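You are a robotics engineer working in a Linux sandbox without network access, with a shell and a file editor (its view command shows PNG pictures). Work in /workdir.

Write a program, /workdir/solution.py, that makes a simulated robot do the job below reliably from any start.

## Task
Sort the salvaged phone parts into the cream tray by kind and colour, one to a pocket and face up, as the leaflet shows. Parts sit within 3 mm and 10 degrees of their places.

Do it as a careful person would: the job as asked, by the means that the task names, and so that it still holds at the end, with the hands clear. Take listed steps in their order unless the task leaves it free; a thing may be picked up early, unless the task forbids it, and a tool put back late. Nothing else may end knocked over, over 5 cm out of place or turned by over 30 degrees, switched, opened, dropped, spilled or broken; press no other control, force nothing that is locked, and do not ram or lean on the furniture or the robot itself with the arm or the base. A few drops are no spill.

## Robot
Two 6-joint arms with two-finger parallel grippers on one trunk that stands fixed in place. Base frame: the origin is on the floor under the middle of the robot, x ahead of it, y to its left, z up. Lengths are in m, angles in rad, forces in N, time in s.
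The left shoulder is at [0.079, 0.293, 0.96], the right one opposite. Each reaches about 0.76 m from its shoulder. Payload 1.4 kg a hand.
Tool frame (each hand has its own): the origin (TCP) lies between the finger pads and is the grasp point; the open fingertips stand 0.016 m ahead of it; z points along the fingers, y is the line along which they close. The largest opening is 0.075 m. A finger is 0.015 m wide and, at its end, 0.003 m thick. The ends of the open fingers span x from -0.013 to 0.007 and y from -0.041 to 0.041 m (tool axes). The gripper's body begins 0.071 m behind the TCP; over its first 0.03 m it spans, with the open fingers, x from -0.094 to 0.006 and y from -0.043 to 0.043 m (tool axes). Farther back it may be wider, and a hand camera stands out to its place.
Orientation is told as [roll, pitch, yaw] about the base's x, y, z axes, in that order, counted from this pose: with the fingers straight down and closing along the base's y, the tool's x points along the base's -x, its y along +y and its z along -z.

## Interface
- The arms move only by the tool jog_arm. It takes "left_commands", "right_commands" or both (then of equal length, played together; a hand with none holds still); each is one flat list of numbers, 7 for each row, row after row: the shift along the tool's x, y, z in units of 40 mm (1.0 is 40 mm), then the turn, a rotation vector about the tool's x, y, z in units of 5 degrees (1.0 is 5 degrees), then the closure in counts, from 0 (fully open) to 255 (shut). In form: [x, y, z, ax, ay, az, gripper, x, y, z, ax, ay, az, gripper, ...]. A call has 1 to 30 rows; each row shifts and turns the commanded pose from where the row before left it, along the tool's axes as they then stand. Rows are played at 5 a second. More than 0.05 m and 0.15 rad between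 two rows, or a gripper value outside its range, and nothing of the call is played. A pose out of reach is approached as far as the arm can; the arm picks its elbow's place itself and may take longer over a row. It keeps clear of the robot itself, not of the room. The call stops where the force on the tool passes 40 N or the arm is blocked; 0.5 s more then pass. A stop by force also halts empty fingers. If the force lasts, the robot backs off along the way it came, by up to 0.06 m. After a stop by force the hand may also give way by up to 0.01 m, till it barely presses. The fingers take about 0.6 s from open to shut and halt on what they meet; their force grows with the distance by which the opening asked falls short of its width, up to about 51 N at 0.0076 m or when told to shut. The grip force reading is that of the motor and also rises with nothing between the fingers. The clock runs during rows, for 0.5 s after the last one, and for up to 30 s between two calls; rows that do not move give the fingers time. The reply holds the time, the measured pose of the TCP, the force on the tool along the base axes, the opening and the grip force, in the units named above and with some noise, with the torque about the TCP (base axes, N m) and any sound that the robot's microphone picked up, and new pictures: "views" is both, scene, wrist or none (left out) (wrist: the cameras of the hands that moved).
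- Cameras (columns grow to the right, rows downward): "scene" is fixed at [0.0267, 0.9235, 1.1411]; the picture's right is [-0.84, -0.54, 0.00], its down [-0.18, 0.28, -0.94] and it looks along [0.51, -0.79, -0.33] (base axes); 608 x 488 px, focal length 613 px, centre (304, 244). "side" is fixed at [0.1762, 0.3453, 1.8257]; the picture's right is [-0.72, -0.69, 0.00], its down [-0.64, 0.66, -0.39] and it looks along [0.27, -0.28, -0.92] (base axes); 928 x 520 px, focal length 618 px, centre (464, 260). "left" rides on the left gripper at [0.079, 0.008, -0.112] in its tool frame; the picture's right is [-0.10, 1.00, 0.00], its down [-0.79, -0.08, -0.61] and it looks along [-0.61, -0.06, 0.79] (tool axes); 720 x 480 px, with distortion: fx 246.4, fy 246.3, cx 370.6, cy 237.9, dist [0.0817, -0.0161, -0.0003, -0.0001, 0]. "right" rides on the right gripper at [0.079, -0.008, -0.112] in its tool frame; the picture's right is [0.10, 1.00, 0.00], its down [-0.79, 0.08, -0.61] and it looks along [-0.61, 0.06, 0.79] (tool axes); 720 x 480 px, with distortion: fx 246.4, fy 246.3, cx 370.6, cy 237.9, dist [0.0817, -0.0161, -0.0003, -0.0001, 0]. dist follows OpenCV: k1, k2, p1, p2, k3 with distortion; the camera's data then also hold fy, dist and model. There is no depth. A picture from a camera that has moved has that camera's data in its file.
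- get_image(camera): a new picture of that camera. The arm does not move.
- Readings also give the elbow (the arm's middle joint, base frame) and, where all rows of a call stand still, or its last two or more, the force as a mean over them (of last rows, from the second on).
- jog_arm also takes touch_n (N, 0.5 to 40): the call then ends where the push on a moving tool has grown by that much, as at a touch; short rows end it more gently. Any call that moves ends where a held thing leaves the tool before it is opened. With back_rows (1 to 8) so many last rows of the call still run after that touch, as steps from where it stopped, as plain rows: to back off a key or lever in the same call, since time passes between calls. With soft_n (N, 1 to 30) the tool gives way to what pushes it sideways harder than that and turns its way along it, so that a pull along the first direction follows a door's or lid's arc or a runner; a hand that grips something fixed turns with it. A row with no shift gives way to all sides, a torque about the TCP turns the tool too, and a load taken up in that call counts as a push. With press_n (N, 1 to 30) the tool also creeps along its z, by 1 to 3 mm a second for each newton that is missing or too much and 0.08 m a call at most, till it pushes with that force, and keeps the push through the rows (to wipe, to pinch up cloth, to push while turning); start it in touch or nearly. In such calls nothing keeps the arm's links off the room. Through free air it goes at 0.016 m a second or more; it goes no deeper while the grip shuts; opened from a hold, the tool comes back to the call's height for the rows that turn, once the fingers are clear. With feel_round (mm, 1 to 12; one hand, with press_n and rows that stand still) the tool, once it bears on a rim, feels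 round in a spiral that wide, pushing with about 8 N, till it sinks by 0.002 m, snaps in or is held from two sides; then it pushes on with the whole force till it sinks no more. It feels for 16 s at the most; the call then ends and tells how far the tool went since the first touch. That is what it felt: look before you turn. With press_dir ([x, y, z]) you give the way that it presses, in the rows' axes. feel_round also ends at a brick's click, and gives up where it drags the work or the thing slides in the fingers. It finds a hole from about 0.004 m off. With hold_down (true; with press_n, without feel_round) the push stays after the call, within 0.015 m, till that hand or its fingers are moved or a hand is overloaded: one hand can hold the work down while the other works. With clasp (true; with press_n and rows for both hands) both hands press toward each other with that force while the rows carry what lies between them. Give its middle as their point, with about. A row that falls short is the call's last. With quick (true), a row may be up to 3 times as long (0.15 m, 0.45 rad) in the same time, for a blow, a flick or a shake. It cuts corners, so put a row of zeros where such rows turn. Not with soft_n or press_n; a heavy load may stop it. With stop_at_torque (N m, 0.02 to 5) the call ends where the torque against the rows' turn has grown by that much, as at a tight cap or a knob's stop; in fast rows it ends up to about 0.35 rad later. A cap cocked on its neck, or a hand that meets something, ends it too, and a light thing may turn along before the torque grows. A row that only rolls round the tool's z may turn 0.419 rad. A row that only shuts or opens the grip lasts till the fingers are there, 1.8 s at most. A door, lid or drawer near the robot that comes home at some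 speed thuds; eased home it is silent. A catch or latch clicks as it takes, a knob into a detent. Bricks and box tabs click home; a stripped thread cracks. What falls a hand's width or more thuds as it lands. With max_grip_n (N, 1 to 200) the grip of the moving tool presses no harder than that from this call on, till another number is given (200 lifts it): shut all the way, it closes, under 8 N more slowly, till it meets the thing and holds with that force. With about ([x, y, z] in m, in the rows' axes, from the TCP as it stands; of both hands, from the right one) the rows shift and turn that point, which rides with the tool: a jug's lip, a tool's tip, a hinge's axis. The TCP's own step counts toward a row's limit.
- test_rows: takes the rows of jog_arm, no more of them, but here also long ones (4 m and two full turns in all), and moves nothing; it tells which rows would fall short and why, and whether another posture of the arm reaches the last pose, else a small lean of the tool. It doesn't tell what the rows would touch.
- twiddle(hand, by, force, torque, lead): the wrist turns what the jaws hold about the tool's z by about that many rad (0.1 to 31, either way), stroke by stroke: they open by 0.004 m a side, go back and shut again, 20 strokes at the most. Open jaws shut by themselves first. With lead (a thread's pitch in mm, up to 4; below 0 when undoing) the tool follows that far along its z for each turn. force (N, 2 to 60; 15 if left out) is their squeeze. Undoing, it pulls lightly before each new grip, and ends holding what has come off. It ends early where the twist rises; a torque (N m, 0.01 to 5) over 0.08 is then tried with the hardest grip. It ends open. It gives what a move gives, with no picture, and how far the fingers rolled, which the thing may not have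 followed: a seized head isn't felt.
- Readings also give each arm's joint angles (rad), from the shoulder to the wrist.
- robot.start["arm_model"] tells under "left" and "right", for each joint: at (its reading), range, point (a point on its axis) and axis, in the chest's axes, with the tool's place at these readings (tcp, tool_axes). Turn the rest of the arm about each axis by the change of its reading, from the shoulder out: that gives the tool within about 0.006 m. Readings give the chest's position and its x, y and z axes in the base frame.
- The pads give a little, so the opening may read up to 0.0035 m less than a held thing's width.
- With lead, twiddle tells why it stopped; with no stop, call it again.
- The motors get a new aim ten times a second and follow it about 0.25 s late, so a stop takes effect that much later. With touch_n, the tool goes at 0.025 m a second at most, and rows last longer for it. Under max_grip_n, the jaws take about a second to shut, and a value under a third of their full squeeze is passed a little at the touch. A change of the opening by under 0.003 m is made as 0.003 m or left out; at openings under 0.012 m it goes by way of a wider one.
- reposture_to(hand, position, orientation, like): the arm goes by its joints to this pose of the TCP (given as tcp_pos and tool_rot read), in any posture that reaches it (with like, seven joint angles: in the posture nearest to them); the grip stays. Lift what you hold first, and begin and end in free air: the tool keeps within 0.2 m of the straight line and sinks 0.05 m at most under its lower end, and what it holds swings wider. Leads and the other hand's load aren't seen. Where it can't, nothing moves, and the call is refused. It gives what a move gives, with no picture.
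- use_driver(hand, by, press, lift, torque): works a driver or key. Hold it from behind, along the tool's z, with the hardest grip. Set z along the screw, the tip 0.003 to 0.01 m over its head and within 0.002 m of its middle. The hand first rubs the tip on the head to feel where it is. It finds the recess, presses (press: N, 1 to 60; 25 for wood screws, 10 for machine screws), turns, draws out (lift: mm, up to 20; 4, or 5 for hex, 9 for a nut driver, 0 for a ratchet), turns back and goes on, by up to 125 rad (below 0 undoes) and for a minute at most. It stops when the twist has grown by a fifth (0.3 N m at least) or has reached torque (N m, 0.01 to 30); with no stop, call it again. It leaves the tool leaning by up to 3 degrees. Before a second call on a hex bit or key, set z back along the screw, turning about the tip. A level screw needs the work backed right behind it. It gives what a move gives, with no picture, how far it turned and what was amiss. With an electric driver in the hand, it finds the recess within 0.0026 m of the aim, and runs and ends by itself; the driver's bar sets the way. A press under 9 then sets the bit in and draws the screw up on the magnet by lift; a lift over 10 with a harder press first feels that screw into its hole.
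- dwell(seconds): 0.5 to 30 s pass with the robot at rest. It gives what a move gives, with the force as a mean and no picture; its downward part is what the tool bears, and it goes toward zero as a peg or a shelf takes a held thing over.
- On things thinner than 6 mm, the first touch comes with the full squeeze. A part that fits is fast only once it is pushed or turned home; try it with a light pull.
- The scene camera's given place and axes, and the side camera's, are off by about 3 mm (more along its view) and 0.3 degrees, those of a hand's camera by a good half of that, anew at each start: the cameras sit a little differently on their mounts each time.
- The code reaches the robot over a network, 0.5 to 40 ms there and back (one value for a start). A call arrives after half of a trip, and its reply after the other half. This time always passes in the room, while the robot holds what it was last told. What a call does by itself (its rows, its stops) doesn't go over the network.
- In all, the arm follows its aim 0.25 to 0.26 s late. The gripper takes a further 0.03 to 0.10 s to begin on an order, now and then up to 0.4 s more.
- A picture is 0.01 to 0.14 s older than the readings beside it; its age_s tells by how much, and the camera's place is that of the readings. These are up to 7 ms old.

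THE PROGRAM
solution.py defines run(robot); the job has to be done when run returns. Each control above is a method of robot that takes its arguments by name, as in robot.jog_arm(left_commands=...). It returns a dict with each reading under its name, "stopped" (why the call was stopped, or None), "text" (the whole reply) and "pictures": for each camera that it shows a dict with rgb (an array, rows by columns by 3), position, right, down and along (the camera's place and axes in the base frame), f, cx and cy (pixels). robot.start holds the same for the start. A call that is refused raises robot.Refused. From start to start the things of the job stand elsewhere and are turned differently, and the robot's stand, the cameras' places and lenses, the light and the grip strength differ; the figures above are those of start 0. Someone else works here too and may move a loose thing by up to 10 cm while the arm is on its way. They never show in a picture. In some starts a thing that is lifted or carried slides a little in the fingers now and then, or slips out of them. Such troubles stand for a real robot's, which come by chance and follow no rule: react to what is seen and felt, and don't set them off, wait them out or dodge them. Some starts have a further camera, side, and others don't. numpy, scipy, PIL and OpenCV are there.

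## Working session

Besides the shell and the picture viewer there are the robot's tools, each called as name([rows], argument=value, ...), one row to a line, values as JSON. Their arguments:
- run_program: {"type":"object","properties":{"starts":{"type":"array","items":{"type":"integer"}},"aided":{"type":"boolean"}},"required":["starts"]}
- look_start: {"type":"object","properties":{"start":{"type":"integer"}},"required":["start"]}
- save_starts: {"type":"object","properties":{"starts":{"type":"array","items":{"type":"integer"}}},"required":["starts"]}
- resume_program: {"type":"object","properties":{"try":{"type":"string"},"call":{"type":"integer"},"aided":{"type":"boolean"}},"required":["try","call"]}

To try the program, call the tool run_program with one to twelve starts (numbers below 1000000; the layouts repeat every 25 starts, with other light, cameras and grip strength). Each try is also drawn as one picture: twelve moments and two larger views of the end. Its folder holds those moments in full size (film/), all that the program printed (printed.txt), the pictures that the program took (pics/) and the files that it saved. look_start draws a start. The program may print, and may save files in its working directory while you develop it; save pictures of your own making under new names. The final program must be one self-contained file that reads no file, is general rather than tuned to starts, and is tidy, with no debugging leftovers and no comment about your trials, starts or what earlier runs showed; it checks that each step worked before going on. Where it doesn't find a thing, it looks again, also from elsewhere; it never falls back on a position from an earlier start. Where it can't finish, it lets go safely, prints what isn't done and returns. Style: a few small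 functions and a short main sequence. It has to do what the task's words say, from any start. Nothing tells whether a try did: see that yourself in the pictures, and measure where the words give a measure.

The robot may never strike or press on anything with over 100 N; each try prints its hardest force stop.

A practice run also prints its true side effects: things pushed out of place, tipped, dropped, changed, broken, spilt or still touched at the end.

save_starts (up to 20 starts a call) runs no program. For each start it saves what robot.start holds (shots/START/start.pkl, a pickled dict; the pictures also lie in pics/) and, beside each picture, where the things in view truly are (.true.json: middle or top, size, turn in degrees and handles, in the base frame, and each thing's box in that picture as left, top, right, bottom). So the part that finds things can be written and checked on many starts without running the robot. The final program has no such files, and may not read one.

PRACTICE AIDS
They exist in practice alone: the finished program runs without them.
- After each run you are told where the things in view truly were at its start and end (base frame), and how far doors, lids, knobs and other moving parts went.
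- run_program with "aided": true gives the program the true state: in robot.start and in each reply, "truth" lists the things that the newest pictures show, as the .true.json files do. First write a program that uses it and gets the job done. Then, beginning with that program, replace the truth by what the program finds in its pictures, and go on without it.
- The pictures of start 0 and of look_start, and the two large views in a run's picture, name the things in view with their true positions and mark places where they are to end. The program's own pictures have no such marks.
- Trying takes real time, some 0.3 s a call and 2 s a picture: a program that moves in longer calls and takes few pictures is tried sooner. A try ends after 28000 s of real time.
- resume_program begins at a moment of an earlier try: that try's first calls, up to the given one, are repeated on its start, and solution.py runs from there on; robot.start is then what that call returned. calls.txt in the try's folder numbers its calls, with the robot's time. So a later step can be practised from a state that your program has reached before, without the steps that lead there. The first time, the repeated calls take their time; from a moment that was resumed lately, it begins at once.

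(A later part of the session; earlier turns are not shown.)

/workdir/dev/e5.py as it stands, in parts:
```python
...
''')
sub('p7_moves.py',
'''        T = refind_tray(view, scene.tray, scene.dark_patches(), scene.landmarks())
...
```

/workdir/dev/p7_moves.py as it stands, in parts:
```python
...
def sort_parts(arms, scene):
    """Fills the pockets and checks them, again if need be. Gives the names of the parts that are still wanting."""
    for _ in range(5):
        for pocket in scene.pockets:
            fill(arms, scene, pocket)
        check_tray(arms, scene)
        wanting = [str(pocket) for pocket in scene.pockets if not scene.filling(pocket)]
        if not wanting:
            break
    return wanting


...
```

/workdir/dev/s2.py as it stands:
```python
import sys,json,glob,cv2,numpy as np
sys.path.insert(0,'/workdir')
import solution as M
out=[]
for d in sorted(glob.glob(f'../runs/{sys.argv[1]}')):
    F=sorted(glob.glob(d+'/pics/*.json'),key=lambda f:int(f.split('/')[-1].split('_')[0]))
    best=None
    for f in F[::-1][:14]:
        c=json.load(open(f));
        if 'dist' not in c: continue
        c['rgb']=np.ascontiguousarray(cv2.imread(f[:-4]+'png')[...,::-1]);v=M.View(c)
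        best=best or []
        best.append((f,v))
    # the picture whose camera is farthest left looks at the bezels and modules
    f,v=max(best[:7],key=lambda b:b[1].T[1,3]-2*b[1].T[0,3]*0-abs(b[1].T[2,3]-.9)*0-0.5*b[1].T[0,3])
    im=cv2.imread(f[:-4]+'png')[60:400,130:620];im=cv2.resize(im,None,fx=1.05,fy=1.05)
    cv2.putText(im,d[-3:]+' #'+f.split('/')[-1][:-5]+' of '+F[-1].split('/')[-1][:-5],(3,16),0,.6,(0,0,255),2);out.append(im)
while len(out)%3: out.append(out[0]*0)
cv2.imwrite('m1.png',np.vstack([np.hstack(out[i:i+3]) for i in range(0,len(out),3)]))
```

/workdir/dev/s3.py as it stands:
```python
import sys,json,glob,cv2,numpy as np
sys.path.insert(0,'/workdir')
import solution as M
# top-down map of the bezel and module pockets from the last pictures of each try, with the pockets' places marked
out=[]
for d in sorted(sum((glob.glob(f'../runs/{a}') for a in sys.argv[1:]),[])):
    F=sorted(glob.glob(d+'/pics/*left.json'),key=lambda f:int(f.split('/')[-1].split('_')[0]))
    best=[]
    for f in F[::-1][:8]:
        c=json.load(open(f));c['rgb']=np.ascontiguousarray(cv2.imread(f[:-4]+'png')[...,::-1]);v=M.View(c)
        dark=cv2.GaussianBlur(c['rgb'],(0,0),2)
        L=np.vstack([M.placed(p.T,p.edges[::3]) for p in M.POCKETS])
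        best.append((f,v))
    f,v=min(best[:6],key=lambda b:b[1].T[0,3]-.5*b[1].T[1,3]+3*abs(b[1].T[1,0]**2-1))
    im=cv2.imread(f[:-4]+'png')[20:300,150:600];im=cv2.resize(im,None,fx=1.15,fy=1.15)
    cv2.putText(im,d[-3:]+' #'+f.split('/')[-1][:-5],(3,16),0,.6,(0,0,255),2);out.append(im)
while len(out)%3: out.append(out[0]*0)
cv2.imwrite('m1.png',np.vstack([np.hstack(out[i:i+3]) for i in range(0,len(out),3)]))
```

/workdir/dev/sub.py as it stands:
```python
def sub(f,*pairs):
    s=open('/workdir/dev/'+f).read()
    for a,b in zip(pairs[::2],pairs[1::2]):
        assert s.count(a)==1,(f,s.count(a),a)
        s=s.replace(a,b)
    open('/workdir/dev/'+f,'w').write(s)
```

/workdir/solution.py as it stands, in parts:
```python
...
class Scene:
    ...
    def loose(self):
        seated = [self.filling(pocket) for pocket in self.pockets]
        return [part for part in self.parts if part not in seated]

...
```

```bash
cd /workdir/dev; python - <<'E'
from sub import sub
sub('p7_moves.py',
'''    """Fills the pockets and checks them, again if need be. Gives the names of the parts that are still wanting."""
    for _ in range(5):
        for pocket in scene.pockets:
''',
'''    """Fills the pockets, known parts first, and checks them, again if need be. Gives the names of those wanting."""
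    for _ in range(5):
        for pocket in sorted(scene.pockets, key=lambda pocket: not any(map(pocket.like, scene.loose()))):
''')
E
cat p[0-9]_*.py > ../solution.py; python -m py_compile ../solution.py && awk 'length>120' ../solution.py | wc -l; wc -l ../solution.py; python -m pyflakes ../solution.py 2>&1 | head; grep -n "open(\|pickle\|print(" ../solution.py; mkdir -p bak/v20; cp p[0-9]_*.py bak/v20; cp ../solution.py bak/v20/solution_final.py; diff bak/v19/p7_moves.py p7_moves.py
```

```text
0
1695 ../solution.py
python3.13: No module named pyflakes
878:    def open(self, by):
1523:    arm.open(grip.width + 0.01)
1575:    arm.open(0.007)
1601:            arm.open(0.007)
1623:        print(f'Trouble with a {part}: {trouble}.')
1689:        print('Not done: the tray was not found, so no part was sorted.')
1691:        print(f'Not done: no {", ".join(wanting)} in its pocket.')
1693:        print('All parts are in their pockets.')
423c423
<     """Fills the pockets and checks them, again if need be. Gives the names of the parts that are still wanting."""
---
>     """Fills the pockets, known parts first, and checks them, again if need be. Gives the names of those wanting."""
425c425
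<         for pocket in scene.pockets:
---
>         for pocket in sorted(scene.pockets, key=lambda pocket: not any(map(pocket.like, scene.loose()))):
```

run_program(starts=[175,176,177,178,179,180,181,182,183,184,185,186])

```text
start 175: the program ran to its end; ended at 1143 s after 649 calls; force stops 0; side effects: none; picture: runs/053_start175/film.png
truly, at the start (base frame, m): charge port board middle [0.572, -0.245, 0.732], turned 81.0 degrees; charge port board middle [0.637, -0.241, 0.732], turned -103.0 degrees; charge port board middle [0.596, 0.468, 0.732], turned 106.0 degrees; charge port board middle [0.658, 0.474, 0.732], turned 106.0 degrees; charge port board middle [0.609, 0.378, 0.732], turned -79.0 degrees; charge port board middle [0.473, 0.456, 0.732], turned -91.0 degrees; dual sim holder middle [0.504, -0.156, 0.731], turned -89.0 degrees; dual sim holder middle [0.571, -0.152, 0.731], turned 94.0 degrees; dual sim holder middle [0.51, -0.249, 0.731], turned 91.0 degrees; dual sim holder middle [0.415, 0.451, 0.731], turned -105.0 degrees; dual sim holder middle [0.634, -0.149, 0.731], turned -98.0 degrees; dual sim holder middle [0.664, 0.383, 0.731], turned 80.0 degrees; camera bezel middle [0.386, -0.163, 0.731], turned -105.0 degrees; camera module middle [0.347, 0.237, 0.724], turned -137.0 degrees; camera bezel middle [0.387, -0.255, 0.731], turned -75.0 degrees; camera module middle [0.349, 0.106, 0.724], turned 101.0 degrees
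truly, at the end (base frame, m): charge port board middle [0.577, 0.21, 0.729], turned -89.0 degrees; charge port board middle [0.616, 0.21, 0.729], turned -91.0 degrees; charge port board middle [0.616, 0.109, 0.729], turned -91.0 degrees; charge port board middle [0.578, 0.109, 0.729], turned -91.0 degrees; charge port board middle [0.616, 0.009, 0.729], turned -93.0 degrees; charge port board middle [0.577, 0.009, 0.729], turned -90.0 degrees; dual sim holder middle [0.522, 0.045, 0.728], turned -89.0 degrees; dual sim holder middle [0.522, -0.015, 0.728], turned -89.0 degrees; dual sim holder middle [0.487, 0.045, 0.728], turned -89.0 degrees; dual sim holder middle [0.487, -0.015, 0.728], turned -92.0 degrees; dual sim holder middle [0.452, 0.045, 0.728], turned -88.0 degrees; dual sim holder middle [0.451, -0.014, 0.728], turned -90.0 degrees; camera bezel middle [0.461, 0.152, 0.728], turned -90.0 degrees; camera module middle [0.512, 0.207, 0.731], turned -91.0 degrees; camera bezel middle [0.461, 0.106, 0.728], turned 0.0 degrees; camera bezel middle [0.512, 0.153, 0.728], turned -90.0 degrees
Trouble with a yellow holder: it is in its pocket after all.
All parts are in their pockets.

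start 176: the program ran to its end; ended at 1187 s after 693 calls; force stops 0; side effects: none; picture: runs/053_start176/film.png
truly, at the start (base frame, m): charge port board middle [0.571, -0.363, 0.732], turned 66.0 degrees; charge port board middle [0.635, -0.377, 0.732], turned -119.0 degrees; charge port board middle [0.545, 0.338, 0.732], turned 100.0 degrees; charge port board middle [0.607, 0.338, 0.732], turned 101.0 degrees; charge port board middle [0.549, 0.246, 0.732], turned -84.0 degrees; charge port board middle [0.422, 0.338, 0.732], turned -96.0 degrees; dual sim holder middle [0.53, -0.259, 0.731], turned -104.0 degrees; dual sim holder middle [0.596, -0.274, 0.731], turned 78.0 degrees; dual sim holder middle [0.511, -0.351, 0.731], turned 75.0 degrees; dual sim holder middle [0.363, 0.338, 0.731], turned -111.0 degrees; dual sim holder middle [0.657, -0.287, 0.731], turned -113.0 degrees; dual sim holder middle [0.605, 0.246, 0.731], turned 75.0 degrees; camera bezel middle [0.415, -0.234, 0.731], turned -121.0 degrees; camera module middle [0.387, 0.188, 0.726], turned -65.0 degrees; camera bezel middle [0.39, -0.323, 0.731], turned -90.0 degrees; camera module middle [0.477, -0.365, 0.727], turned 30.0 degrees
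truly, at the end (base frame, m): charge port board middle [0.616, 0.11, 0.729], turned -88.0 degrees; charge port board middle [0.576, 0.11, 0.729], turned -90.0 degrees; charge port board middle [0.577, 0.009, 0.729], turned -90.0 degrees; charge port board middle [0.616, 0.009, 0.729], turned -89.0 degrees; charge port board middle [0.617, -0.09, 0.729], turned -89.0 degrees; charge port board middle [0.577, -0.09, 0.729], turned -90.0 degrees; dual sim holder middle [0.522, -0.055, 0.728], turned -90.0 degrees; dual sim holder middle [0.522, -0.115, 0.728], turned -92.0 degrees; dual sim holder middle [0.487, -0.056, 0.728], turned -89.0 degrees; dual sim holder middle [0.487, -0.115, 0.728], turned -89.0 degrees; dual sim holder middle [0.451, -0.056, 0.728], turned -90.0 degrees; dual sim holder middle [0.452, -0.114, 0.728], turned -91.0 degrees; camera bezel middle [0.462, 0.053, 0.728], turned -88.0 degrees; camera module middle [0.512, 0.145, 0.731], turned -93.0 degrees; camera bezel middle [0.462, 0.007, 0.728], turned -90.0 degrees; camera module middle [0.462, 0.107, 0.731], turned 180.0 degrees
Trouble with a module: the fingers missed it.
All parts are in their pockets.

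start 177: the program ran to its end; ended at 1681 s after 916 calls; force stops 0; side effects: none; picture: runs/053_start177/film.png
truly, at the start (base frame, m): charge port board middle [0.53, -0.329, 0.732], turned 84.0 degrees; charge port board middle [0.595, -0.323, 0.732], turned -101.0 degrees; charge port board middle [0.532, 0.406, 0.732], turned 99.0 degrees; charge port board middle [0.595, 0.404, 0.732], turned 100.0 degrees; charge port board middle [0.534, 0.314, 0.732], turned -85.0 degrees; charge port board middle [0.409, 0.408, 0.732], turned -97.0 degrees; dual sim holder middle [0.459, -0.243, 0.731], turned -87.0 degrees; dual sim holder middle [0.526, -0.237, 0.731], turned 96.0 degrees; dual sim holder middle [0.469, -0.336, 0.731], turned 93.0 degrees; dual sim holder middle [0.351, 0.409, 0.731], turned -112.0 degrees; dual sim holder middle [0.588, -0.231, 0.731], turned -95.0 degrees; dual sim holder middle [0.59, 0.312, 0.731], turned 74.0 degrees; camera bezel middle [0.342, -0.254, 0.731], turned -103.0 degrees; camera module middle [0.458, 0.478, 0.724], turned 172.0 degrees; camera bezel middle [0.345, -0.346, 0.731], turned -73.0 degrees; camera module middle [0.388, -0.396, 0.726], turned 177.0 degrees
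truly, at the end (base frame, m): charge port board middle [0.526, 0.16, 0.729], turned -90.0 degrees; charge port board middle [0.567, 0.16, 0.729], turned -89.0 degrees; charge port board middle [0.527, 0.06, 0.729], turned -90.0 degrees; charge port board middle [0.566, 0.06, 0.729], turned -89.0 degrees; charge port board middle [0.567, -0.041, 0.729], turned -89.0 degrees; charge port board middle [0.528, -0.041, 0.729], turned -91.0 degrees; dual sim holder middle [0.473, -0.006, 0.728], turned -90.0 degrees; dual sim holder middle [0.472, -0.064, 0.728], turned -90.0 degrees; dual sim holder middle [0.436, -0.005, 0.728], turned -90.0 degrees; dual sim holder middle [0.437, -0.065, 0.728], turned -87.0 degrees; dual sim holder middle [0.402, -0.005, 0.728], turned -88.0 degrees; dual sim holder middle [0.402, -0.064, 0.728], turned -90.0 degrees; camera bezel middle [0.412, 0.103, 0.728], turned 0.0 degrees; camera module middle [0.41, 0.157, 0.731], turned 179.0 degrees; camera bezel middle [0.41, 0.056, 0.728], turned -88.0 degrees; camera module middle [0.411, 0.194, 0.731], turned 91.0 degrees
Trouble with a module: it is not there.
Trouble with a module: it did not get there.
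All parts are in their pockets.

start 178: the program ran to its end; ended at 1199 s after 693 calls; force stops 0; side effects: none; picture: runs/053_start178/film.png
truly, at the start (base frame, m): charge port board middle [0.569, -0.235, 0.732], turned 81.0 degrees; charge port board middle [0.634, -0.232, 0.732], turned -103.0 degrees; charge port board middle [0.597, 0.449, 0.732], turned 95.0 degrees; charge port board middle [0.659, 0.443, 0.732], turned 96.0 degrees; charge port board middle [0.593, 0.357, 0.732], turned -89.0 degrees; charge port board middle [0.474, 0.459, 0.732], turned -101.0 degrees; dual sim holder middle [0.501, -0.146, 0.731], turned -89.0 degrees; dual sim holder middle [0.568, -0.143, 0.731], turned 94.0 degrees; dual sim holder middle [0.507, -0.24, 0.731], turned 91.0 degrees; dual sim holder middle [0.416, 0.465, 0.731], turned -116.0 degrees; dual sim holder middle [0.631, -0.139, 0.731], turned -98.0 degrees; dual sim holder middle [0.648, 0.352, 0.731], turned 70.0 degrees; camera bezel middle [0.383, -0.153, 0.731], turned -105.0 degrees; camera module middle [0.356, 0.113, 0.724], turned -147.0 degrees; camera bezel middle [0.384, -0.245, 0.731], turned -75.0 degrees; camera module middle [0.515, -0.339, 0.724], turned 147.0 degrees
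truly, at the end (base frame, m): charge port board middle [0.577, 0.21, 0.729], turned -91.0 degrees; charge port board middle [0.615, 0.21, 0.729], turned -91.0 degrees; charge port board middle [0.616, 0.11, 0.729], turned -90.0 degrees; charge port board middle [0.578, 0.11, 0.729], turned -90.0 degrees; charge port board middle [0.616, 0.011, 0.729], turned -91.0 degrees; charge port board middle [0.576, 0.01, 0.729], turned -90.0 degrees; dual sim holder middle [0.522, 0.045, 0.728], turned -91.0 degrees; dual sim holder middle [0.522, -0.014, 0.728], turned -91.0 degrees; dual sim holder middle [0.488, 0.045, 0.728], turned -90.0 degrees; dual sim holder middle [0.487, -0.014, 0.728], turned -89.0 degrees; dual sim holder middle [0.451, 0.046, 0.728], turned -89.0 degrees; dual sim holder middle [0.453, -0.014, 0.728], turned -91.0 degrees; camera bezel middle [0.461, 0.153, 0.728], turned -95.0 degrees; camera module middle [0.512, 0.207, 0.731], turned -92.0 degrees; camera bezel middle [0.46, 0.107, 0.728], turned 0.0 degrees; camera module middle [0.461, 0.206, 0.731], turned -91.0 degrees
All parts are in their pockets.

start 179: the program ran to its end; ended at 1280 s after 744 calls; force stops 0; side effects: none; picture: runs/053_start179/film.png
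truly, at the start (base frame, m): charge port board middle [0.492, -0.302, 0.732], turned 78.0 degrees; charge port board middle [0.557, -0.303, 0.732], turned -107.0 degrees; charge port board middle [0.545, 0.417, 0.732], turned 102.0 degrees; charge port board middle [0.608, 0.419, 0.732], turned 103.0 degrees; charge port board middle [0.553, 0.326, 0.732], turned -82.0 degrees; charge port board middle [0.422, 0.412, 0.732], turned -94.0 degrees; dual sim holder middle [0.43, -0.21, 0.731], turned -92.0 degrees; dual sim holder middle [0.497, -0.21, 0.731], turned 91.0 degrees; dual sim holder middle [0.43, -0.303, 0.731], turned 87.0 degrees; dual sim holder middle [0.364, 0.41, 0.731], turned -109.0 degrees; dual sim holder middle [0.56, -0.21, 0.731], turned -101.0 degrees; dual sim holder middle [0.609, 0.327, 0.731], turned 77.0 degrees; camera bezel middle [0.312, -0.21, 0.731], turned -108.0 degrees; camera module middle [0.259, 0.433, 0.724], turned 19.0 degrees; camera bezel middle [0.307, -0.301, 0.731], turned -78.0 degrees; camera module middle [0.715, -0.222, 0.724], turned 130.0 degrees
truly, at the end (base frame, m): charge port board middle [0.407, 0.185, 0.729], turned -107.0 degrees; charge port board middle [0.445, 0.174, 0.729], turned -111.0 degrees; charge port board middle [0.414, 0.079, 0.729], turned -107.0 degrees; charge port board middle [0.377, 0.09, 0.729], turned -108.0 degrees; charge port board middle [0.385, -0.017, 0.729], turned -111.0 degrees; charge port board middle [0.347, -0.005, 0.729], turned -107.0 degrees; dual sim holder middle [0.287, -0.012, 0.728], turned -108.0 degrees; dual sim holder middle [0.305, 0.045, 0.728], turned -107.0 degrees; dual sim holder middle [0.271, 0.055, 0.728], turned -107.0 degrees; dual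 sim holder middle [0.254, -0.002, 0.728], turned -107.0 degrees; dual sim holder middle [0.238, 0.065, 0.728], turned -107.0 degrees; dual sim holder middle [0.22, 0.01, 0.728], turned -108.0 degrees; camera bezel middle [0.279, 0.165, 0.728], turned -17.0 degrees; camera module middle [0.307, 0.254, 0.731], turned -107.0 degrees; camera bezel middle [0.264, 0.122, 0.728], turned -16.0 degrees; camera module middle [0.294, 0.217, 0.731], turned 162.0 degrees
Trouble with a blue board: it is in its pocket after all.
Trouble with a black board: it is in its pocket after all.
Trouble with a module: the hand did not settle.
All parts are in their pockets.

start 180: the program ran to its end; ended at 1054 s after 612 calls; force stops 0; side effects: none; picture: runs/053_start180/film.png
truly, at the start (base frame, m): charge port board middle [0.554, -0.275, 0.732], turned 77.0 degrees; charge port board middle [0.619, -0.276, 0.732], turned -107.0 degrees; charge port board middle [0.566, 0.428, 0.732], turned 102.0 degrees; charge port board middle [0.629, 0.429, 0.732], turned 102.0 degrees; charge port board middle [0.572, 0.336, 0.732], turned -83.0 degrees; charge port board middle [0.443, 0.425, 0.732], turned -95.0 degrees; dual sim holder middle [0.492, -0.182, 0.731], turned -93.0 degrees; dual sim holder middle [0.56, -0.183, 0.731], turned 90.0 degrees; dual sim holder middle [0.492, -0.276, 0.731], turned 87.0 degrees; dual sim holder middle [0.385, 0.424, 0.731], turned -110.0 degrees; dual sim holder middle [0.623, -0.184, 0.731], turned -102.0 degrees; dual sim holder middle [0.628, 0.337, 0.731], turned 76.0 degrees; camera bezel middle [0.375, -0.181, 0.731], turned -109.0 degrees; camera module middle [0.551, 0.394, 0.727], turned 122.0 degrees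; camera bezel middle [0.369, -0.273, 0.731], turned -79.0 degrees; camera module middle [0.295, -0.002, 0.724], turned -12.0 degrees
truly, at the end (base frame, m): charge port board middle [0.567, 0.16, 0.729], turned -91.0 degrees; charge port board middle [0.527, 0.159, 0.729], turned -89.0 degrees; charge port board middle [0.567, 0.06, 0.729], turned -88.0 degrees; charge port board middle [0.527, 0.06, 0.729], turned -90.0 degrees; charge port board middle [0.567, -0.04, 0.729], turned -93.0 degrees; charge port board middle [0.527, -0.041, 0.729], turned -91.0 degrees; dual sim holder middle [0.473, -0.005, 0.728], turned -89.0 degrees; dual sim holder middle [0.472, -0.065, 0.728], turned -90.0 degrees; dual sim holder middle [0.437, -0.005, 0.728], turned -87.0 degrees; dual sim holder middle [0.437, -0.065, 0.728], turned -89.0 degrees; dual sim holder middle [0.402, -0.005, 0.728], turned -90.0 degrees; dual sim holder middle [0.402, -0.064, 0.728], turned -91.0 degrees; camera bezel middle [0.411, 0.103, 0.728], turned 1.0 degrees; camera module middle [0.41, 0.194, 0.731], turned 91.0 degrees; camera bezel middle [0.41, 0.057, 0.728], turned -91.0 degrees; camera module middle [0.461, 0.158, 0.731], turned 90.0 degrees
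All parts are in their pockets.

start 181: the program ran to its end; ended at 1199 s after 712 calls; force stops 0; side effects: none; picture: runs/053_start181/film.png
truly, at the start (base frame, m): charge port board middle [0.566, -0.266, 0.732], turned 67.0 degrees; charge port board middle [0.629, -0.279, 0.732], turned -118.0 degrees; charge port board middle [0.597, 0.448, 0.732], turned 96.0 degrees; charge port board middle [0.66, 0.443, 0.732], turned 97.0 degrees; charge port board middle [0.595, 0.356, 0.732], turned -88.0 degrees; charge port board middle [0.475, 0.456, 0.732], turned -100.0 degrees; dual sim holder middle [0.522, -0.164, 0.731], turned -103.0 degrees; dual sim holder middle [0.588, -0.177, 0.731], turned 80.0 degrees; dual sim holder middle [0.505, -0.256, 0.731], turned 76.0 degrees; dual sim holder middle [0.416, 0.461, 0.731], turned -115.0 degrees; dual sim holder middle [0.65, -0.189, 0.731], turned -112.0 degrees; dual sim holder middle [0.651, 0.352, 0.731], turned 71.0 degrees; camera bezel middle [0.406, -0.141, 0.731], turned -119.0 degrees; camera module middle [0.496, 0.399, 0.727], turned 82.0 degrees; camera bezel middle [0.384, -0.231, 0.731], turned -89.0 degrees; camera module middle [0.565, -0.129, 0.727], turned 147.0 degrees
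truly, at the end (base frame, m): charge port board middle [0.616, 0.21, 0.729], turned -90.0 degrees; charge port board middle [0.577, 0.209, 0.729], turned -90.0 degrees; charge port board middle [0.576, 0.11, 0.729], turned -90.0 degrees; charge port board middle [0.616, 0.11, 0.729], turned -88.0 degrees; charge port board middle [0.617, 0.01, 0.729], turned -94.0 degrees; charge port board middle [0.576, 0.01, 0.729], turned -90.0 degrees; dual sim holder middle [0.522, 0.045, 0.728], turned -91.0 degrees; dual sim holder middle [0.522, -0.014, 0.728], turned -90.0 degrees; dual sim holder middle [0.487, 0.045, 0.728], turned -89.0 degrees; dual sim holder middle [0.487, -0.015, 0.728], turned -91.0 degrees; dual sim holder middle [0.452, 0.045, 0.728], turned -91.0 degrees; dual sim holder middle [0.452, -0.014, 0.728], turned -91.0 degrees; camera bezel middle [0.461, 0.152, 0.728], turned -92.0 degrees; camera module middle [0.461, 0.245, 0.731], turned 90.0 degrees; camera bezel middle [0.46, 0.107, 0.728], turned 0.0 degrees; camera module middle [0.462, 0.208, 0.731], turned 179.0 degrees
Trouble with a black board: it is not where it was put.
All parts are in their pockets.

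start 182: the program ran to its end; ended at 1189 s after 678 calls; force stops 0; side effects: none; picture: runs/053_start182/film.png
truly, at the start (base frame, m): charge port board middle [0.541, -0.246, 0.732], turned 85.0 degrees; charge port board middle [0.605, -0.238, 0.732], turned -100.0 degrees; charge port board middle [0.531, 0.472, 0.732], turned 99.0 degrees; charge port board middle [0.594, 0.47, 0.732], turned 99.0 degrees; charge port board middle [0.533, 0.38, 0.732], turned -86.0 degrees; charge port board middle [0.408, 0.475, 0.732], turned -98.0 degrees; dual sim holder middle [0.467, -0.161, 0.731], turned -85.0 degrees; dual sim holder middle [0.534, -0.154, 0.731], turned 98.0 degrees; dual sim holder middle [0.48, -0.254, 0.731], turned 94.0 degrees; dual sim holder middle [0.35, 0.476, 0.731], turned -112.0 degrees; dual sim holder middle [0.596, -0.146, 0.731], turned -94.0 degrees; dual sim holder middle [0.589, 0.378, 0.731], turned 73.0 degrees; camera bezel middle [0.35, -0.176, 0.731], turned -101.0 degrees; camera module middle [0.642, 0.491, 0.724], turned -105.0 degrees; camera bezel middle [0.357, -0.268, 0.731], turned -71.0 degrees; camera module middle [0.627, -0.049, 0.724], turned 23.0 degrees
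truly, at the end (base frame, m): charge port board middle [0.527, 0.21, 0.729], turned -91.0 degrees; charge port board middle [0.566, 0.21, 0.729], turned -91.0 degrees; charge port board middle [0.528, 0.109, 0.729], turned -92.0 degrees; charge port board middle [0.565, 0.11, 0.729], turned -91.0 degrees; charge port board middle [0.568, 0.01, 0.729], turned -96.0 degrees; charge port board middle [0.527, 0.009, 0.729], turned -88.0 degrees; dual sim holder middle [0.472, 0.045, 0.728], turned -87.0 degrees; dual sim holder middle [0.471, -0.014, 0.728], turned -89.0 degrees; dual sim holder middle [0.436, 0.045, 0.728], turned -89.0 degrees; dual sim holder middle [0.437, -0.015, 0.728], turned -90.0 degrees; dual sim holder middle [0.402, 0.045, 0.728], turned -93.0 degrees; dual sim holder middle [0.402, -0.014, 0.728], turned -88.0 degrees; camera bezel middle [0.411, 0.153, 0.728], turned 1.0 degrees; camera module middle [0.412, 0.206, 0.731], turned 180.0 degrees; camera bezel middle [0.412, 0.106, 0.728], turned 0.0 degrees; camera module middle [0.462, 0.207, 0.731], turned 90.0 degrees
Trouble with a blue board: it is not there.
All parts are in their pockets.

start 183: the program ran to its end; ended at 1264 s after 750 calls; force stops 0; side effects: none; picture: runs/053_start183/film.png
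truly, at the start (base frame, m): charge port board middle [0.55, -0.395, 0.732], turned 83.0 degrees; charge port board middle [0.615, -0.39, 0.732], turned -102.0 degrees; charge port board middle [0.523, 0.302, 0.732], turned 100.0 degrees; charge port board middle [0.586, 0.301, 0.732], turned 100.0 degrees; charge port board middle [0.527, 0.21, 0.732], turned -85.0 degrees; charge port board middle [0.4, 0.302, 0.732], turned -97.0 degrees; dual sim holder middle [0.48, -0.308, 0.731], turned -87.0 degrees; dual sim holder middle [0.547, -0.303, 0.731], turned 95.0 degrees; dual sim holder middle [0.489, -0.401, 0.731], turned 92.0 degrees; dual sim holder middle [0.342, 0.303, 0.731], turned -111.0 degrees; dual sim holder middle [0.61, -0.298, 0.731], turned -96.0 degrees; dual sim holder middle [0.583, 0.209, 0.731], turned 74.0 degrees; camera bezel middle [0.363, -0.317, 0.731], turned -104.0 degrees; camera module middle [0.66, 0.223, 0.724], turned 132.0 degrees; camera bezel middle [0.365, -0.409, 0.731], turned -73.0 degrees; camera module middle [0.65, -0.174, 0.724], turned -100.0 degrees
truly, at the end (base frame, m): charge port board middle [0.527, 0.06, 0.729], turned -90.0 degrees; charge port board middle [0.567, 0.059, 0.729], turned -90.0 degrees; charge port board middle [0.528, -0.041, 0.729], turned -90.0 degrees; charge port board middle [0.567, -0.041, 0.729], turned -91.0 degrees; charge port board middle [0.566, -0.141, 0.729], turned -90.0 degrees; charge port board middle [0.527, -0.141, 0.729], turned -91.0 degrees; dual sim holder middle [0.473, -0.106, 0.728], turned -89.0 degrees; dual sim holder middle [0.472, -0.164, 0.728], turned -89.0 degrees; dual sim holder middle [0.437, -0.105, 0.728], turned -89.0 degrees; dual sim holder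 middle [0.437, -0.164, 0.728], turned -90.0 degrees; dual sim holder middle [0.402, -0.105, 0.728], turned -87.0 degrees; dual sim holder middle [0.402, -0.165, 0.728], turned -90.0 degrees; camera bezel middle [0.411, 0.002, 0.728], turned -91.0 degrees; camera module middle [0.462, 0.095, 0.731], turned -180.0 degrees; camera bezel middle [0.411, -0.043, 0.728], turned -89.0 degrees; camera module middle [0.462, 0.056, 0.731], turned 0.0 degrees
All parts are in their pockets.

start 184: the program ran to its end; ended at 1352 s after 780 calls; force stops 0; side effects: none; picture: runs/053_start184/film.png
truly, at the start (base frame, m): charge port board middle [0.543, -0.336, 0.732], turned 79.0 degrees; charge port board middle [0.608, -0.336, 0.732], turned -106.0 degrees; charge port board middle [0.543, 0.4, 0.732], turned 99.0 degrees; charge port board middle [0.605, 0.398, 0.732], turned 99.0 degrees; charge port board middle [0.545, 0.308, 0.732], turned -86.0 degrees; charge port board middle [0.42, 0.403, 0.732], turned -98.0 degrees; dual sim holder middle [0.479, -0.244, 0.731], turned -91.0 degrees; dual sim holder middle [0.547, -0.244, 0.731], turned 92.0 degrees; dual sim holder middle [0.482, -0.338, 0.731], turned 88.0 degrees; dual sim holder middle [0.361, 0.404, 0.731], turned -112.0 degrees; dual sim holder middle [0.609, -0.243, 0.731], turned -100.0 degrees; dual sim holder middle [0.601, 0.306, 0.731], turned 73.0 degrees; camera bezel middle [0.361, -0.247, 0.731], turned -107.0 degrees; camera module middle [0.587, 0.416, 0.73], turned 162.0 degrees; camera bezel middle [0.358, -0.339, 0.731], turned -77.0 degrees; camera module middle [0.357, -0.203, 0.727], turned -132.0 degrees
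truly, at the end (base frame, m): charge port board middle [0.566, 0.159, 0.729], turned -91.0 degrees; charge port board middle [0.527, 0.159, 0.729], turned -90.0 degrees; charge port board middle [0.528, 0.059, 0.729], turned -91.0 degrees; charge port board middle [0.566, 0.059, 0.729], turned -87.0 degrees; charge port board middle [0.566, -0.04, 0.729], turned -89.0 degrees; charge port board middle [0.527, -0.041, 0.729], turned -89.0 degrees; dual sim holder middle [0.472, -0.006, 0.728], turned -93.0 degrees; dual sim holder middle [0.472, -0.065, 0.728], turned -90.0 degrees; dual sim holder middle [0.437, -0.007, 0.728], turned -89.0 degrees; dual sim holder middle [0.437, -0.065, 0.728], turned -92.0 degrees; dual sim holder middle [0.402, -0.005, 0.728], turned -90.0 degrees; dual sim holder middle [0.402, -0.064, 0.728], turned -91.0 degrees; camera bezel middle [0.411, 0.102, 0.728], turned 0.0 degrees; camera module middle [0.463, 0.156, 0.731], turned 91.0 degrees; camera bezel middle [0.411, 0.057, 0.728], turned -92.0 degrees; camera module middle [0.412, 0.155, 0.731], turned -180.0 degrees
Trouble with a module: the fingers missed it.
Trouble with a module: it is in its pocket after all.
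All parts are in their pockets.

start 185: the program ran to its end; ended at 1657 s after 873 calls; force stops 0; side effects: none; picture: runs/053_start185/film.png
truly, at the start (base frame, m): charge port board middle [0.565, -0.362, 0.732], turned 75.0 degrees; charge port board middle [0.63, -0.367, 0.732], turned -110.0 degrees; charge port board middle [0.569, 0.361, 0.732], turned 101.0 degrees; charge port board middle [0.632, 0.361, 0.732], turned 101.0 degrees; charge port board middle [0.574, 0.269, 0.732], turned -84.0 degrees; charge port board middle [0.446, 0.36, 0.732], turned -96.0 degrees; dual sim holder middle [0.508, -0.267, 0.731], turned -95.0 degrees; dual sim holder middle [0.575, -0.271, 0.731], turned 87.0 degrees; dual sim holder middle [0.503, -0.36, 0.731], turned 84.0 degrees; dual sim holder middle [0.388, 0.362, 0.736], turned -115.0 degrees; dual sim holder middle [0.637, -0.274, 0.731], turned -104.0 degrees; dual sim holder middle [0.63, 0.269, 0.731], turned 75.0 degrees; camera bezel middle [0.39, -0.26, 0.731], turned -111.0 degrees; camera module middle [0.343, 0.089, 0.724], turned 174.0 degrees; camera bezel middle [0.38, -0.352, 0.731], turned -81.0 degrees; camera module middle [0.673, -0.376, 0.726], turned 111.0 degrees
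truly, at the end (base frame, m): charge port board middle [0.617, 0.111, 0.729], turned -91.0 degrees; charge port board middle [0.577, 0.11, 0.729], turned -89.0 degrees; charge port board middle [0.578, 0.011, 0.729], turned -92.0 degrees; charge port board middle [0.617, 0.011, 0.729], turned -90.0 degrees; charge port board middle [0.617, -0.09, 0.729], turned -90.0 degrees; charge port board middle [0.579, -0.09, 0.729], turned -88.0 degrees; dual sim holder middle [0.524, -0.055, 0.728], turned -90.0 degrees; dual sim holder middle [0.523, -0.114, 0.728], turned -90.0 degrees; dual sim holder middle [0.489, -0.055, 0.728], turned -91.0 degrees; dual sim holder middle [0.488, -0.114, 0.728], turned -90.0 degrees; dual sim holder middle [0.454, -0.055, 0.728], turned -89.0 degrees; dual sim holder middle [0.454, -0.114, 0.728], turned -90.0 degrees; camera bezel middle [0.461, 0.053, 0.728], turned -87.0 degrees; camera module middle [0.512, 0.146, 0.731], turned 179.0 degrees; camera bezel middle [0.463, 0.006, 0.728], turned -180.0 degrees; camera module middle [0.461, 0.108, 0.731], turned 178.0 degrees
Trouble with a green board: it did not get there.
Trouble with a green board: the fingers missed it.
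Trouble with a green board: the fingers missed it.
Trouble with a green board: it did not get there.
Trouble with a black board: the hand did not settle.
Trouble with a black board: it is not there.
Trouble with a bezel: it did not get there.
All parts are in their pockets.

start 186: the program ran to its end; ended at 1233 s after 705 calls; force stops 0; side effects: none; picture: runs/053_start186/film.png
truly, at the start (base frame, m): charge port board middle [0.502, -0.194, 0.732], turned 82.0 degrees; charge port board middle [0.567, -0.189, 0.732], turned -102.0 degrees; charge port board middle [0.545, 0.507, 0.732], turned 102.0 degrees; charge port board middle [0.608, 0.508, 0.732], turned 103.0 degrees; charge port board middle [0.552, 0.415, 0.732], turned -82.0 degrees; charge port board middle [0.422, 0.502, 0.732], turned -95.0 degrees; dual sim holder middle [0.433, -0.106, 0.731], turned -88.0 degrees; dual sim holder middle [0.5, -0.101, 0.731], turned 95.0 degrees; dual sim holder middle [0.441, -0.199, 0.731], turned 91.0 degrees; dual sim holder middle [0.364, 0.501, 0.731], turned -109.0 degrees; dual sim holder middle [0.563, -0.097, 0.731], turned -97.0 degrees; dual sim holder middle [0.608, 0.416, 0.731], turned 76.0 degrees; camera bezel middle [0.315, -0.115, 0.731], turned -104.0 degrees; camera module middle [0.283, 0.218, 0.724], turned 26.0 degrees; camera bezel middle [0.317, -0.207, 0.731], turned -74.0 degrees; camera module middle [0.289, -0.112, 0.734], turned 22.0 degrees
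truly, at the end (base frame, m): charge port board middle [0.527, 0.26, 0.729], turned -92.0 degrees; charge port board middle [0.566, 0.26, 0.729], turned -90.0 degrees; charge port board middle [0.567, 0.16, 0.729], turned -89.0 degrees; charge port board middle [0.527, 0.16, 0.729], turned -91.0 degrees; charge port board middle [0.566, 0.06, 0.729], turned -90.0 degrees; charge port board middle [0.526, 0.06, 0.729], turned -90.0 degrees; dual sim holder middle [0.472, 0.036, 0.728], turned -93.0 degrees; dual sim holder middle [0.472, 0.096, 0.728], turned -91.0 degrees; dual sim holder middle [0.437, 0.095, 0.728], turned -90.0 degrees; dual sim holder middle [0.437, 0.036, 0.728], turned -91.0 degrees; dual sim holder middle [0.402, 0.095, 0.728], turned -91.0 degrees; dual sim holder middle [0.402, 0.036, 0.728], turned -89.0 degrees; camera bezel middle [0.411, 0.203, 0.728], turned -89.0 degrees; camera module middle [0.461, 0.257, 0.731], turned 90.0 degrees; camera bezel middle [0.411, 0.157, 0.728], turned 0.0 degrees; camera module middle [0.411, 0.257, 0.731], turned 94.0 degrees
Trouble with a blue board: it is not there.
Trouble with a green board: it did not get there.
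All parts are in their pockets.
```

```bash
cd /workdir/dev; python s2.py '053*'; cp m1.png m2.png; python s3.py '053*'; ls ../runs/053_start179 ../runs/053_start179/film
```

```text
../runs/053_start179:
calls.txt
film
film.png
pics
printed.txt
solution.py

../runs/053_start179/film:
00_0s.png
01_67s.png
02_93s.png
03_173s.png
04_246s.png
05_305s.png
06_423s.png
07_526s.png
08_726s.png
09_995s.png
10_1104s.png
11_1280s.png
```

View /workdir/dev/m1.png

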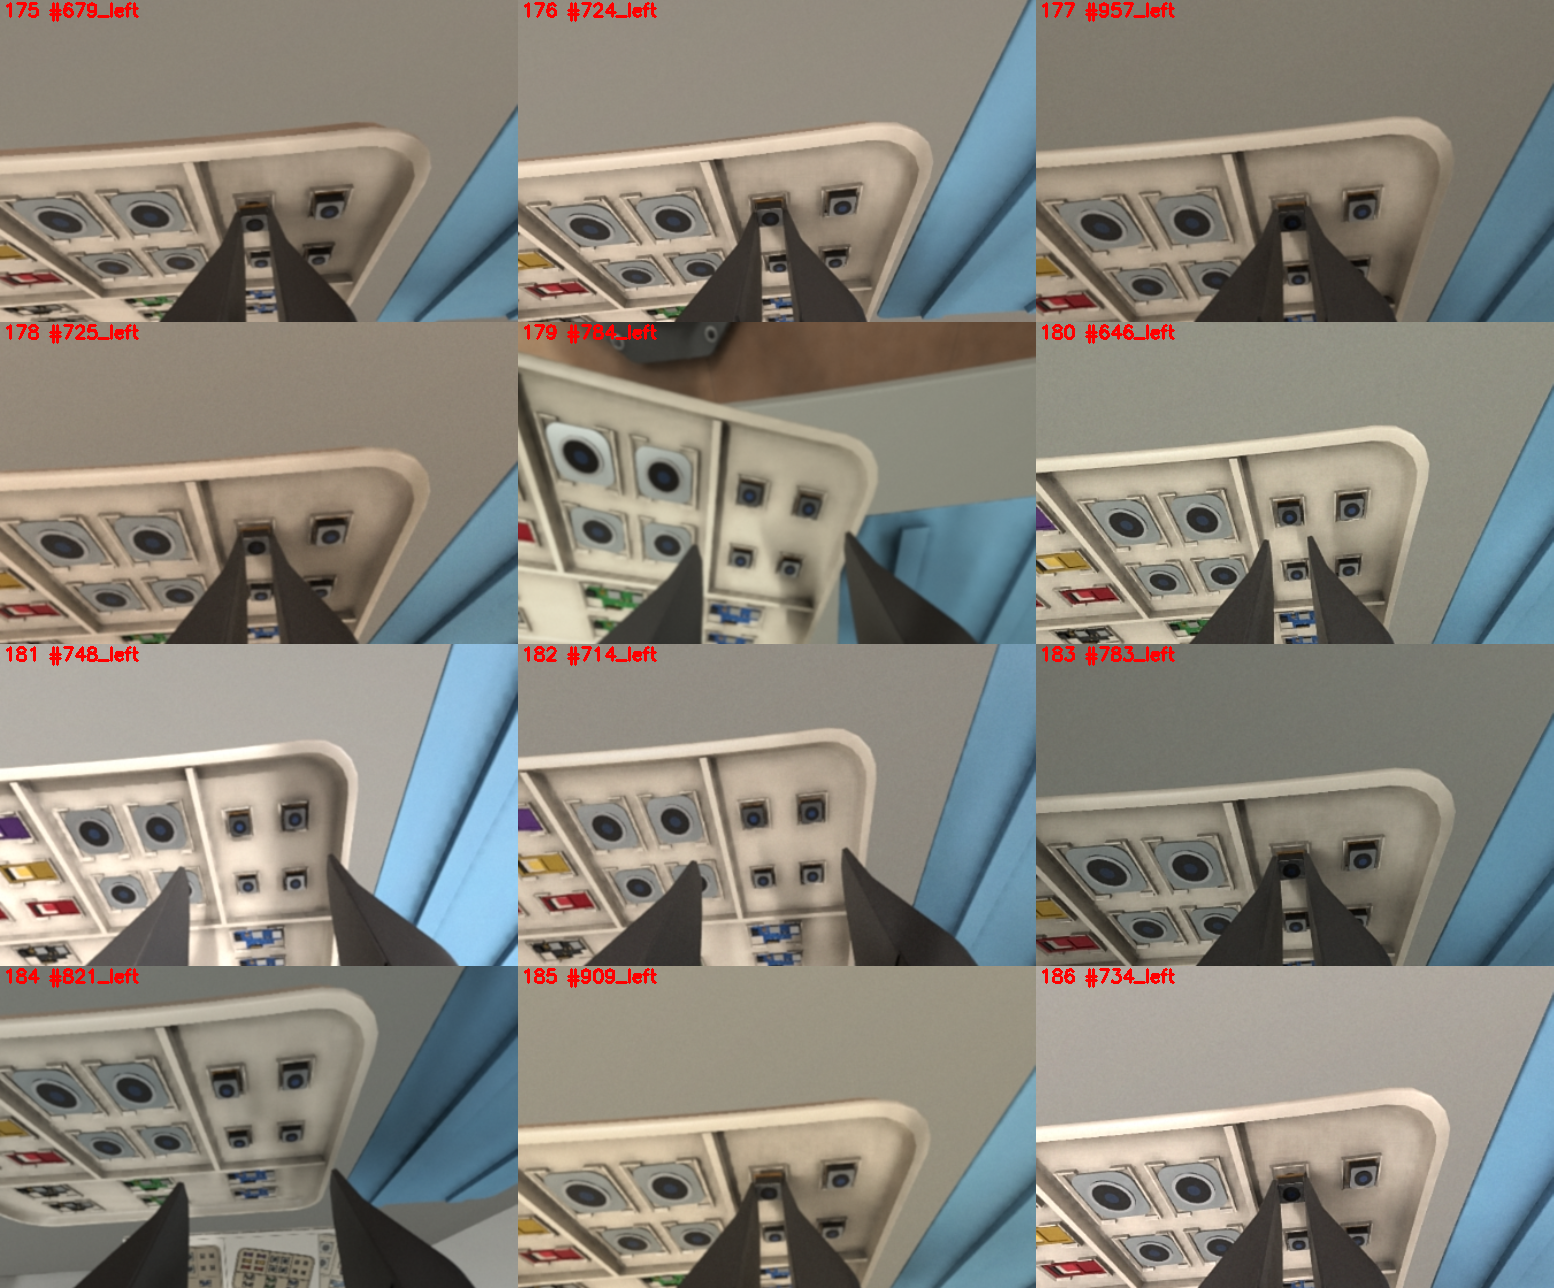

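View /workdir/runs/053_start179/film.png

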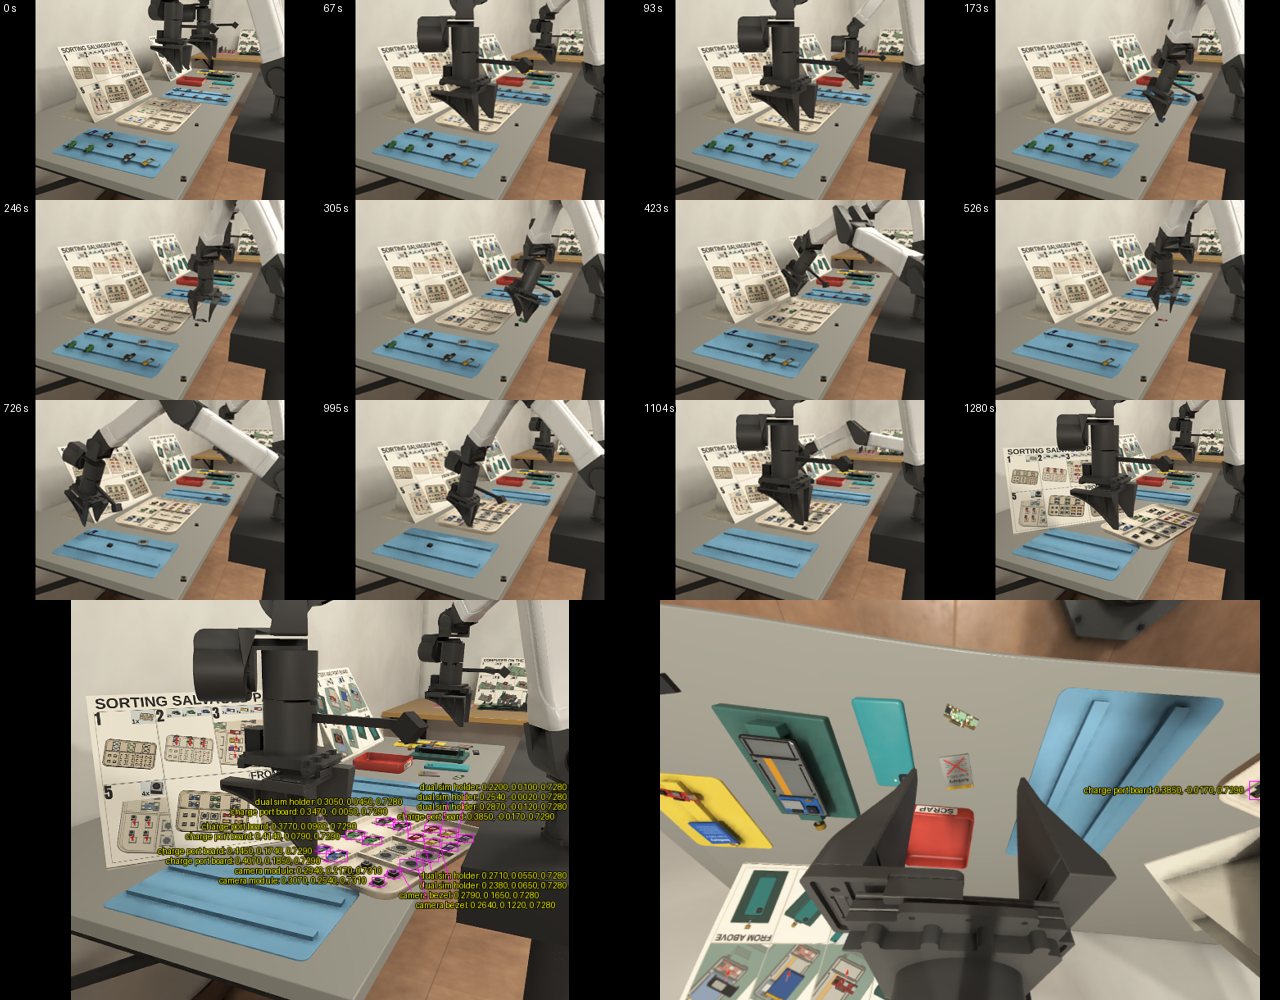

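```bash
cd /workdir/runs/053_start179; cat printed.txt; wc -l calls.txt; sed -n 625,745p calls.txt | cut -c1-220; ls pics | tail -80 | grep png | tr '\n' ' '
```

```text
Trouble with a blue board: it is in its pocket after all.
Trouble with a black board: it is in its pocket after all.
Trouble with a module: the hand did not settle.
All parts are in their pockets.
744 calls.txt
625 1063.0 s jog_arm
626 1064.6 s jog_arm
627 1070.3 s jog_arm
628 1070.3 s get_image
629 1071.7 s jog_arm
630 1071.7 s get_image
631 1073.0 s jog_arm
632 1074.1 s jog_arm
633 1075.9 s jog_arm
634 1076.8 s jog_arm
635 1077.8 s jog_arm
636 1078.7 s jog_arm
637 1078.7 s get_image
638 1079.8 s jog_arm
639 1081.1 s jog_arm
640 1081.1 s get_image
641 1088.4 s jog_arm
642 1094.5 s jog_arm
643 1094.6 s get_image
644 1101.8 s jog_arm
645 1103.3 s jog_arm
646 1104.3 s jog_arm
647 1106.0 s jog_arm
648 1107.0 s jog_arm
649 1107.9 s jog_arm
650 1108.8 s jog_arm
651 1110.8 s jog_arm
652 1112.1 s jog_arm
653 1114.7 s jog_arm
654 1121.0 s jog_arm
655 1121.0 s get_image
656 1129.5 s jog_arm
657 1130.8 s jog_arm
658 1131.9 s jog_arm
659 1132.8 s jog_arm
660 1133.7 s jog_arm
661 1134.7 s jog_arm
662 1135.6 s jog_arm
663 1136.6 s jog_arm
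664 1137.9 s jog_arm
665 1138.8 s jog_arm
666 1140.4 s jog_arm
667 1141.3 s jog_arm
668 1142.9 s jog_arm
669 1143.8 s jog_arm
670 1144.8 s jog_arm
671 1145.7 s jog_arm
672 1146.6 s jog_arm
673 1147.4 s jog_arm
674 1150.1 s jog_arm
675 1153.3 s jog_arm
676 1154.6 s jog_arm
677 1154.6 s get_image
678 1163.2 s jog_arm
679 1165.1 s jog_arm
680 1166.1 s jog_arm
681 1167.0 s jog_arm
682 1168.0 s jog_arm
683 1168.9 s jog_arm
684 1169.8 s jog_arm
685 1170.8 s jog_arm
686 1171.7 s jog_arm
687 1172.7 s jog_arm
688 1173.6 s jog_arm
689 1174.5 s jog_arm
690 1175.5 s jog_arm
691 1176.4 s jog_arm
692 1177.4 s jog_arm
693 1178.9 s jog_arm
694 1179.9 s jog_arm
695 1180.8 s jog_arm
696 1183.0 s jog_arm
697 1189.1 s jog_arm
698 1194.3 s jog_arm
699 1194.3 s get_image
700 1196.9 s jog_arm
701 1197.0 s get_image
702 1200.6 s jog_arm
703 1200.6 s get_image
704 1220.2 s jog_arm
705 1220.3 s get_image
706 1222.0 s jog_arm
707 1222.0 s get_image
708 1223.9 s jog_arm
709 1225.0 s jog_arm
710 1226.8 s jog_arm
711 1227.7 s jog_arm
712 1228.8 s jog_arm
713 1230.2 s jog_arm
714 1232.7 s jog_arm
715 1232.8 s get_image
716 1234.4 s jog_arm
717 1235.4 s jog_arm
718 1236.3 s jog_arm
719 1236.3 s get_image
720 1237.4 s jog_arm
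721 1238.3 s jog_arm
722 1239.3 s jog_arm
723 1240.2 s jog_arm
724 1241.2 s jog_arm
725 1242.1 s jog_arm
726 1243.1 s jog_arm
727 1243.1 s get_image
728 1244.2 s jog_arm
729 1245.5 s jog_arm
730 1245.5 s get_image
731 1248.1 s jog_arm
732 1248.1 s get_image
733 1250.9 s jog_arm
734 1250.9 s get_image
735 1254.5 s jog_arm
736 1254.5 s get_image
737 1257.5 s jog_arm
738 1257.5 s get_image
739 1262.7 s jog_arm
740 1269.0 s jog_arm
741 1269.0 s get_image
742 1271.0 s jog_arm
743 1271.1 s get_image
744 1279.7 s jog_arm
611_left.png 613_left.png 616_left.png 618_left.png 620_left.png 631_left.png 634_left.png 639_left.png 642_left.png 644_left.png 647_left.png 652_left.png 655_left.png 659_left.png 664_left.png 668_left.png 670_left.png 672_left.png 677_left.png 679_left.png 686_left.png 689_left.png 692_right.png 705_right.png 727_right.png 750_left.png 752_left.png 754_left.png 756_left.png 758_left.png 767_left.png 771_left.png 779_left.png 782_left.png 784_left.png 786_left.png 788_left.png 790_left.png 793_right.png 795_right.png 
```

```bash
cd /workdir/runs/053_start179; python - <<'E'
import cv2,numpy as np
a=[cv2.imread(f'film/{f}') for f in ('00_0s.png','09_995s.png','10_1104s.png','11_1280s.png')]
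cv2.imwrite('/workdir/dev/m5.png',np.vstack([np.hstack(a[:2]),np.hstack(a[2:])]))
E
```

```text
(no output)
```

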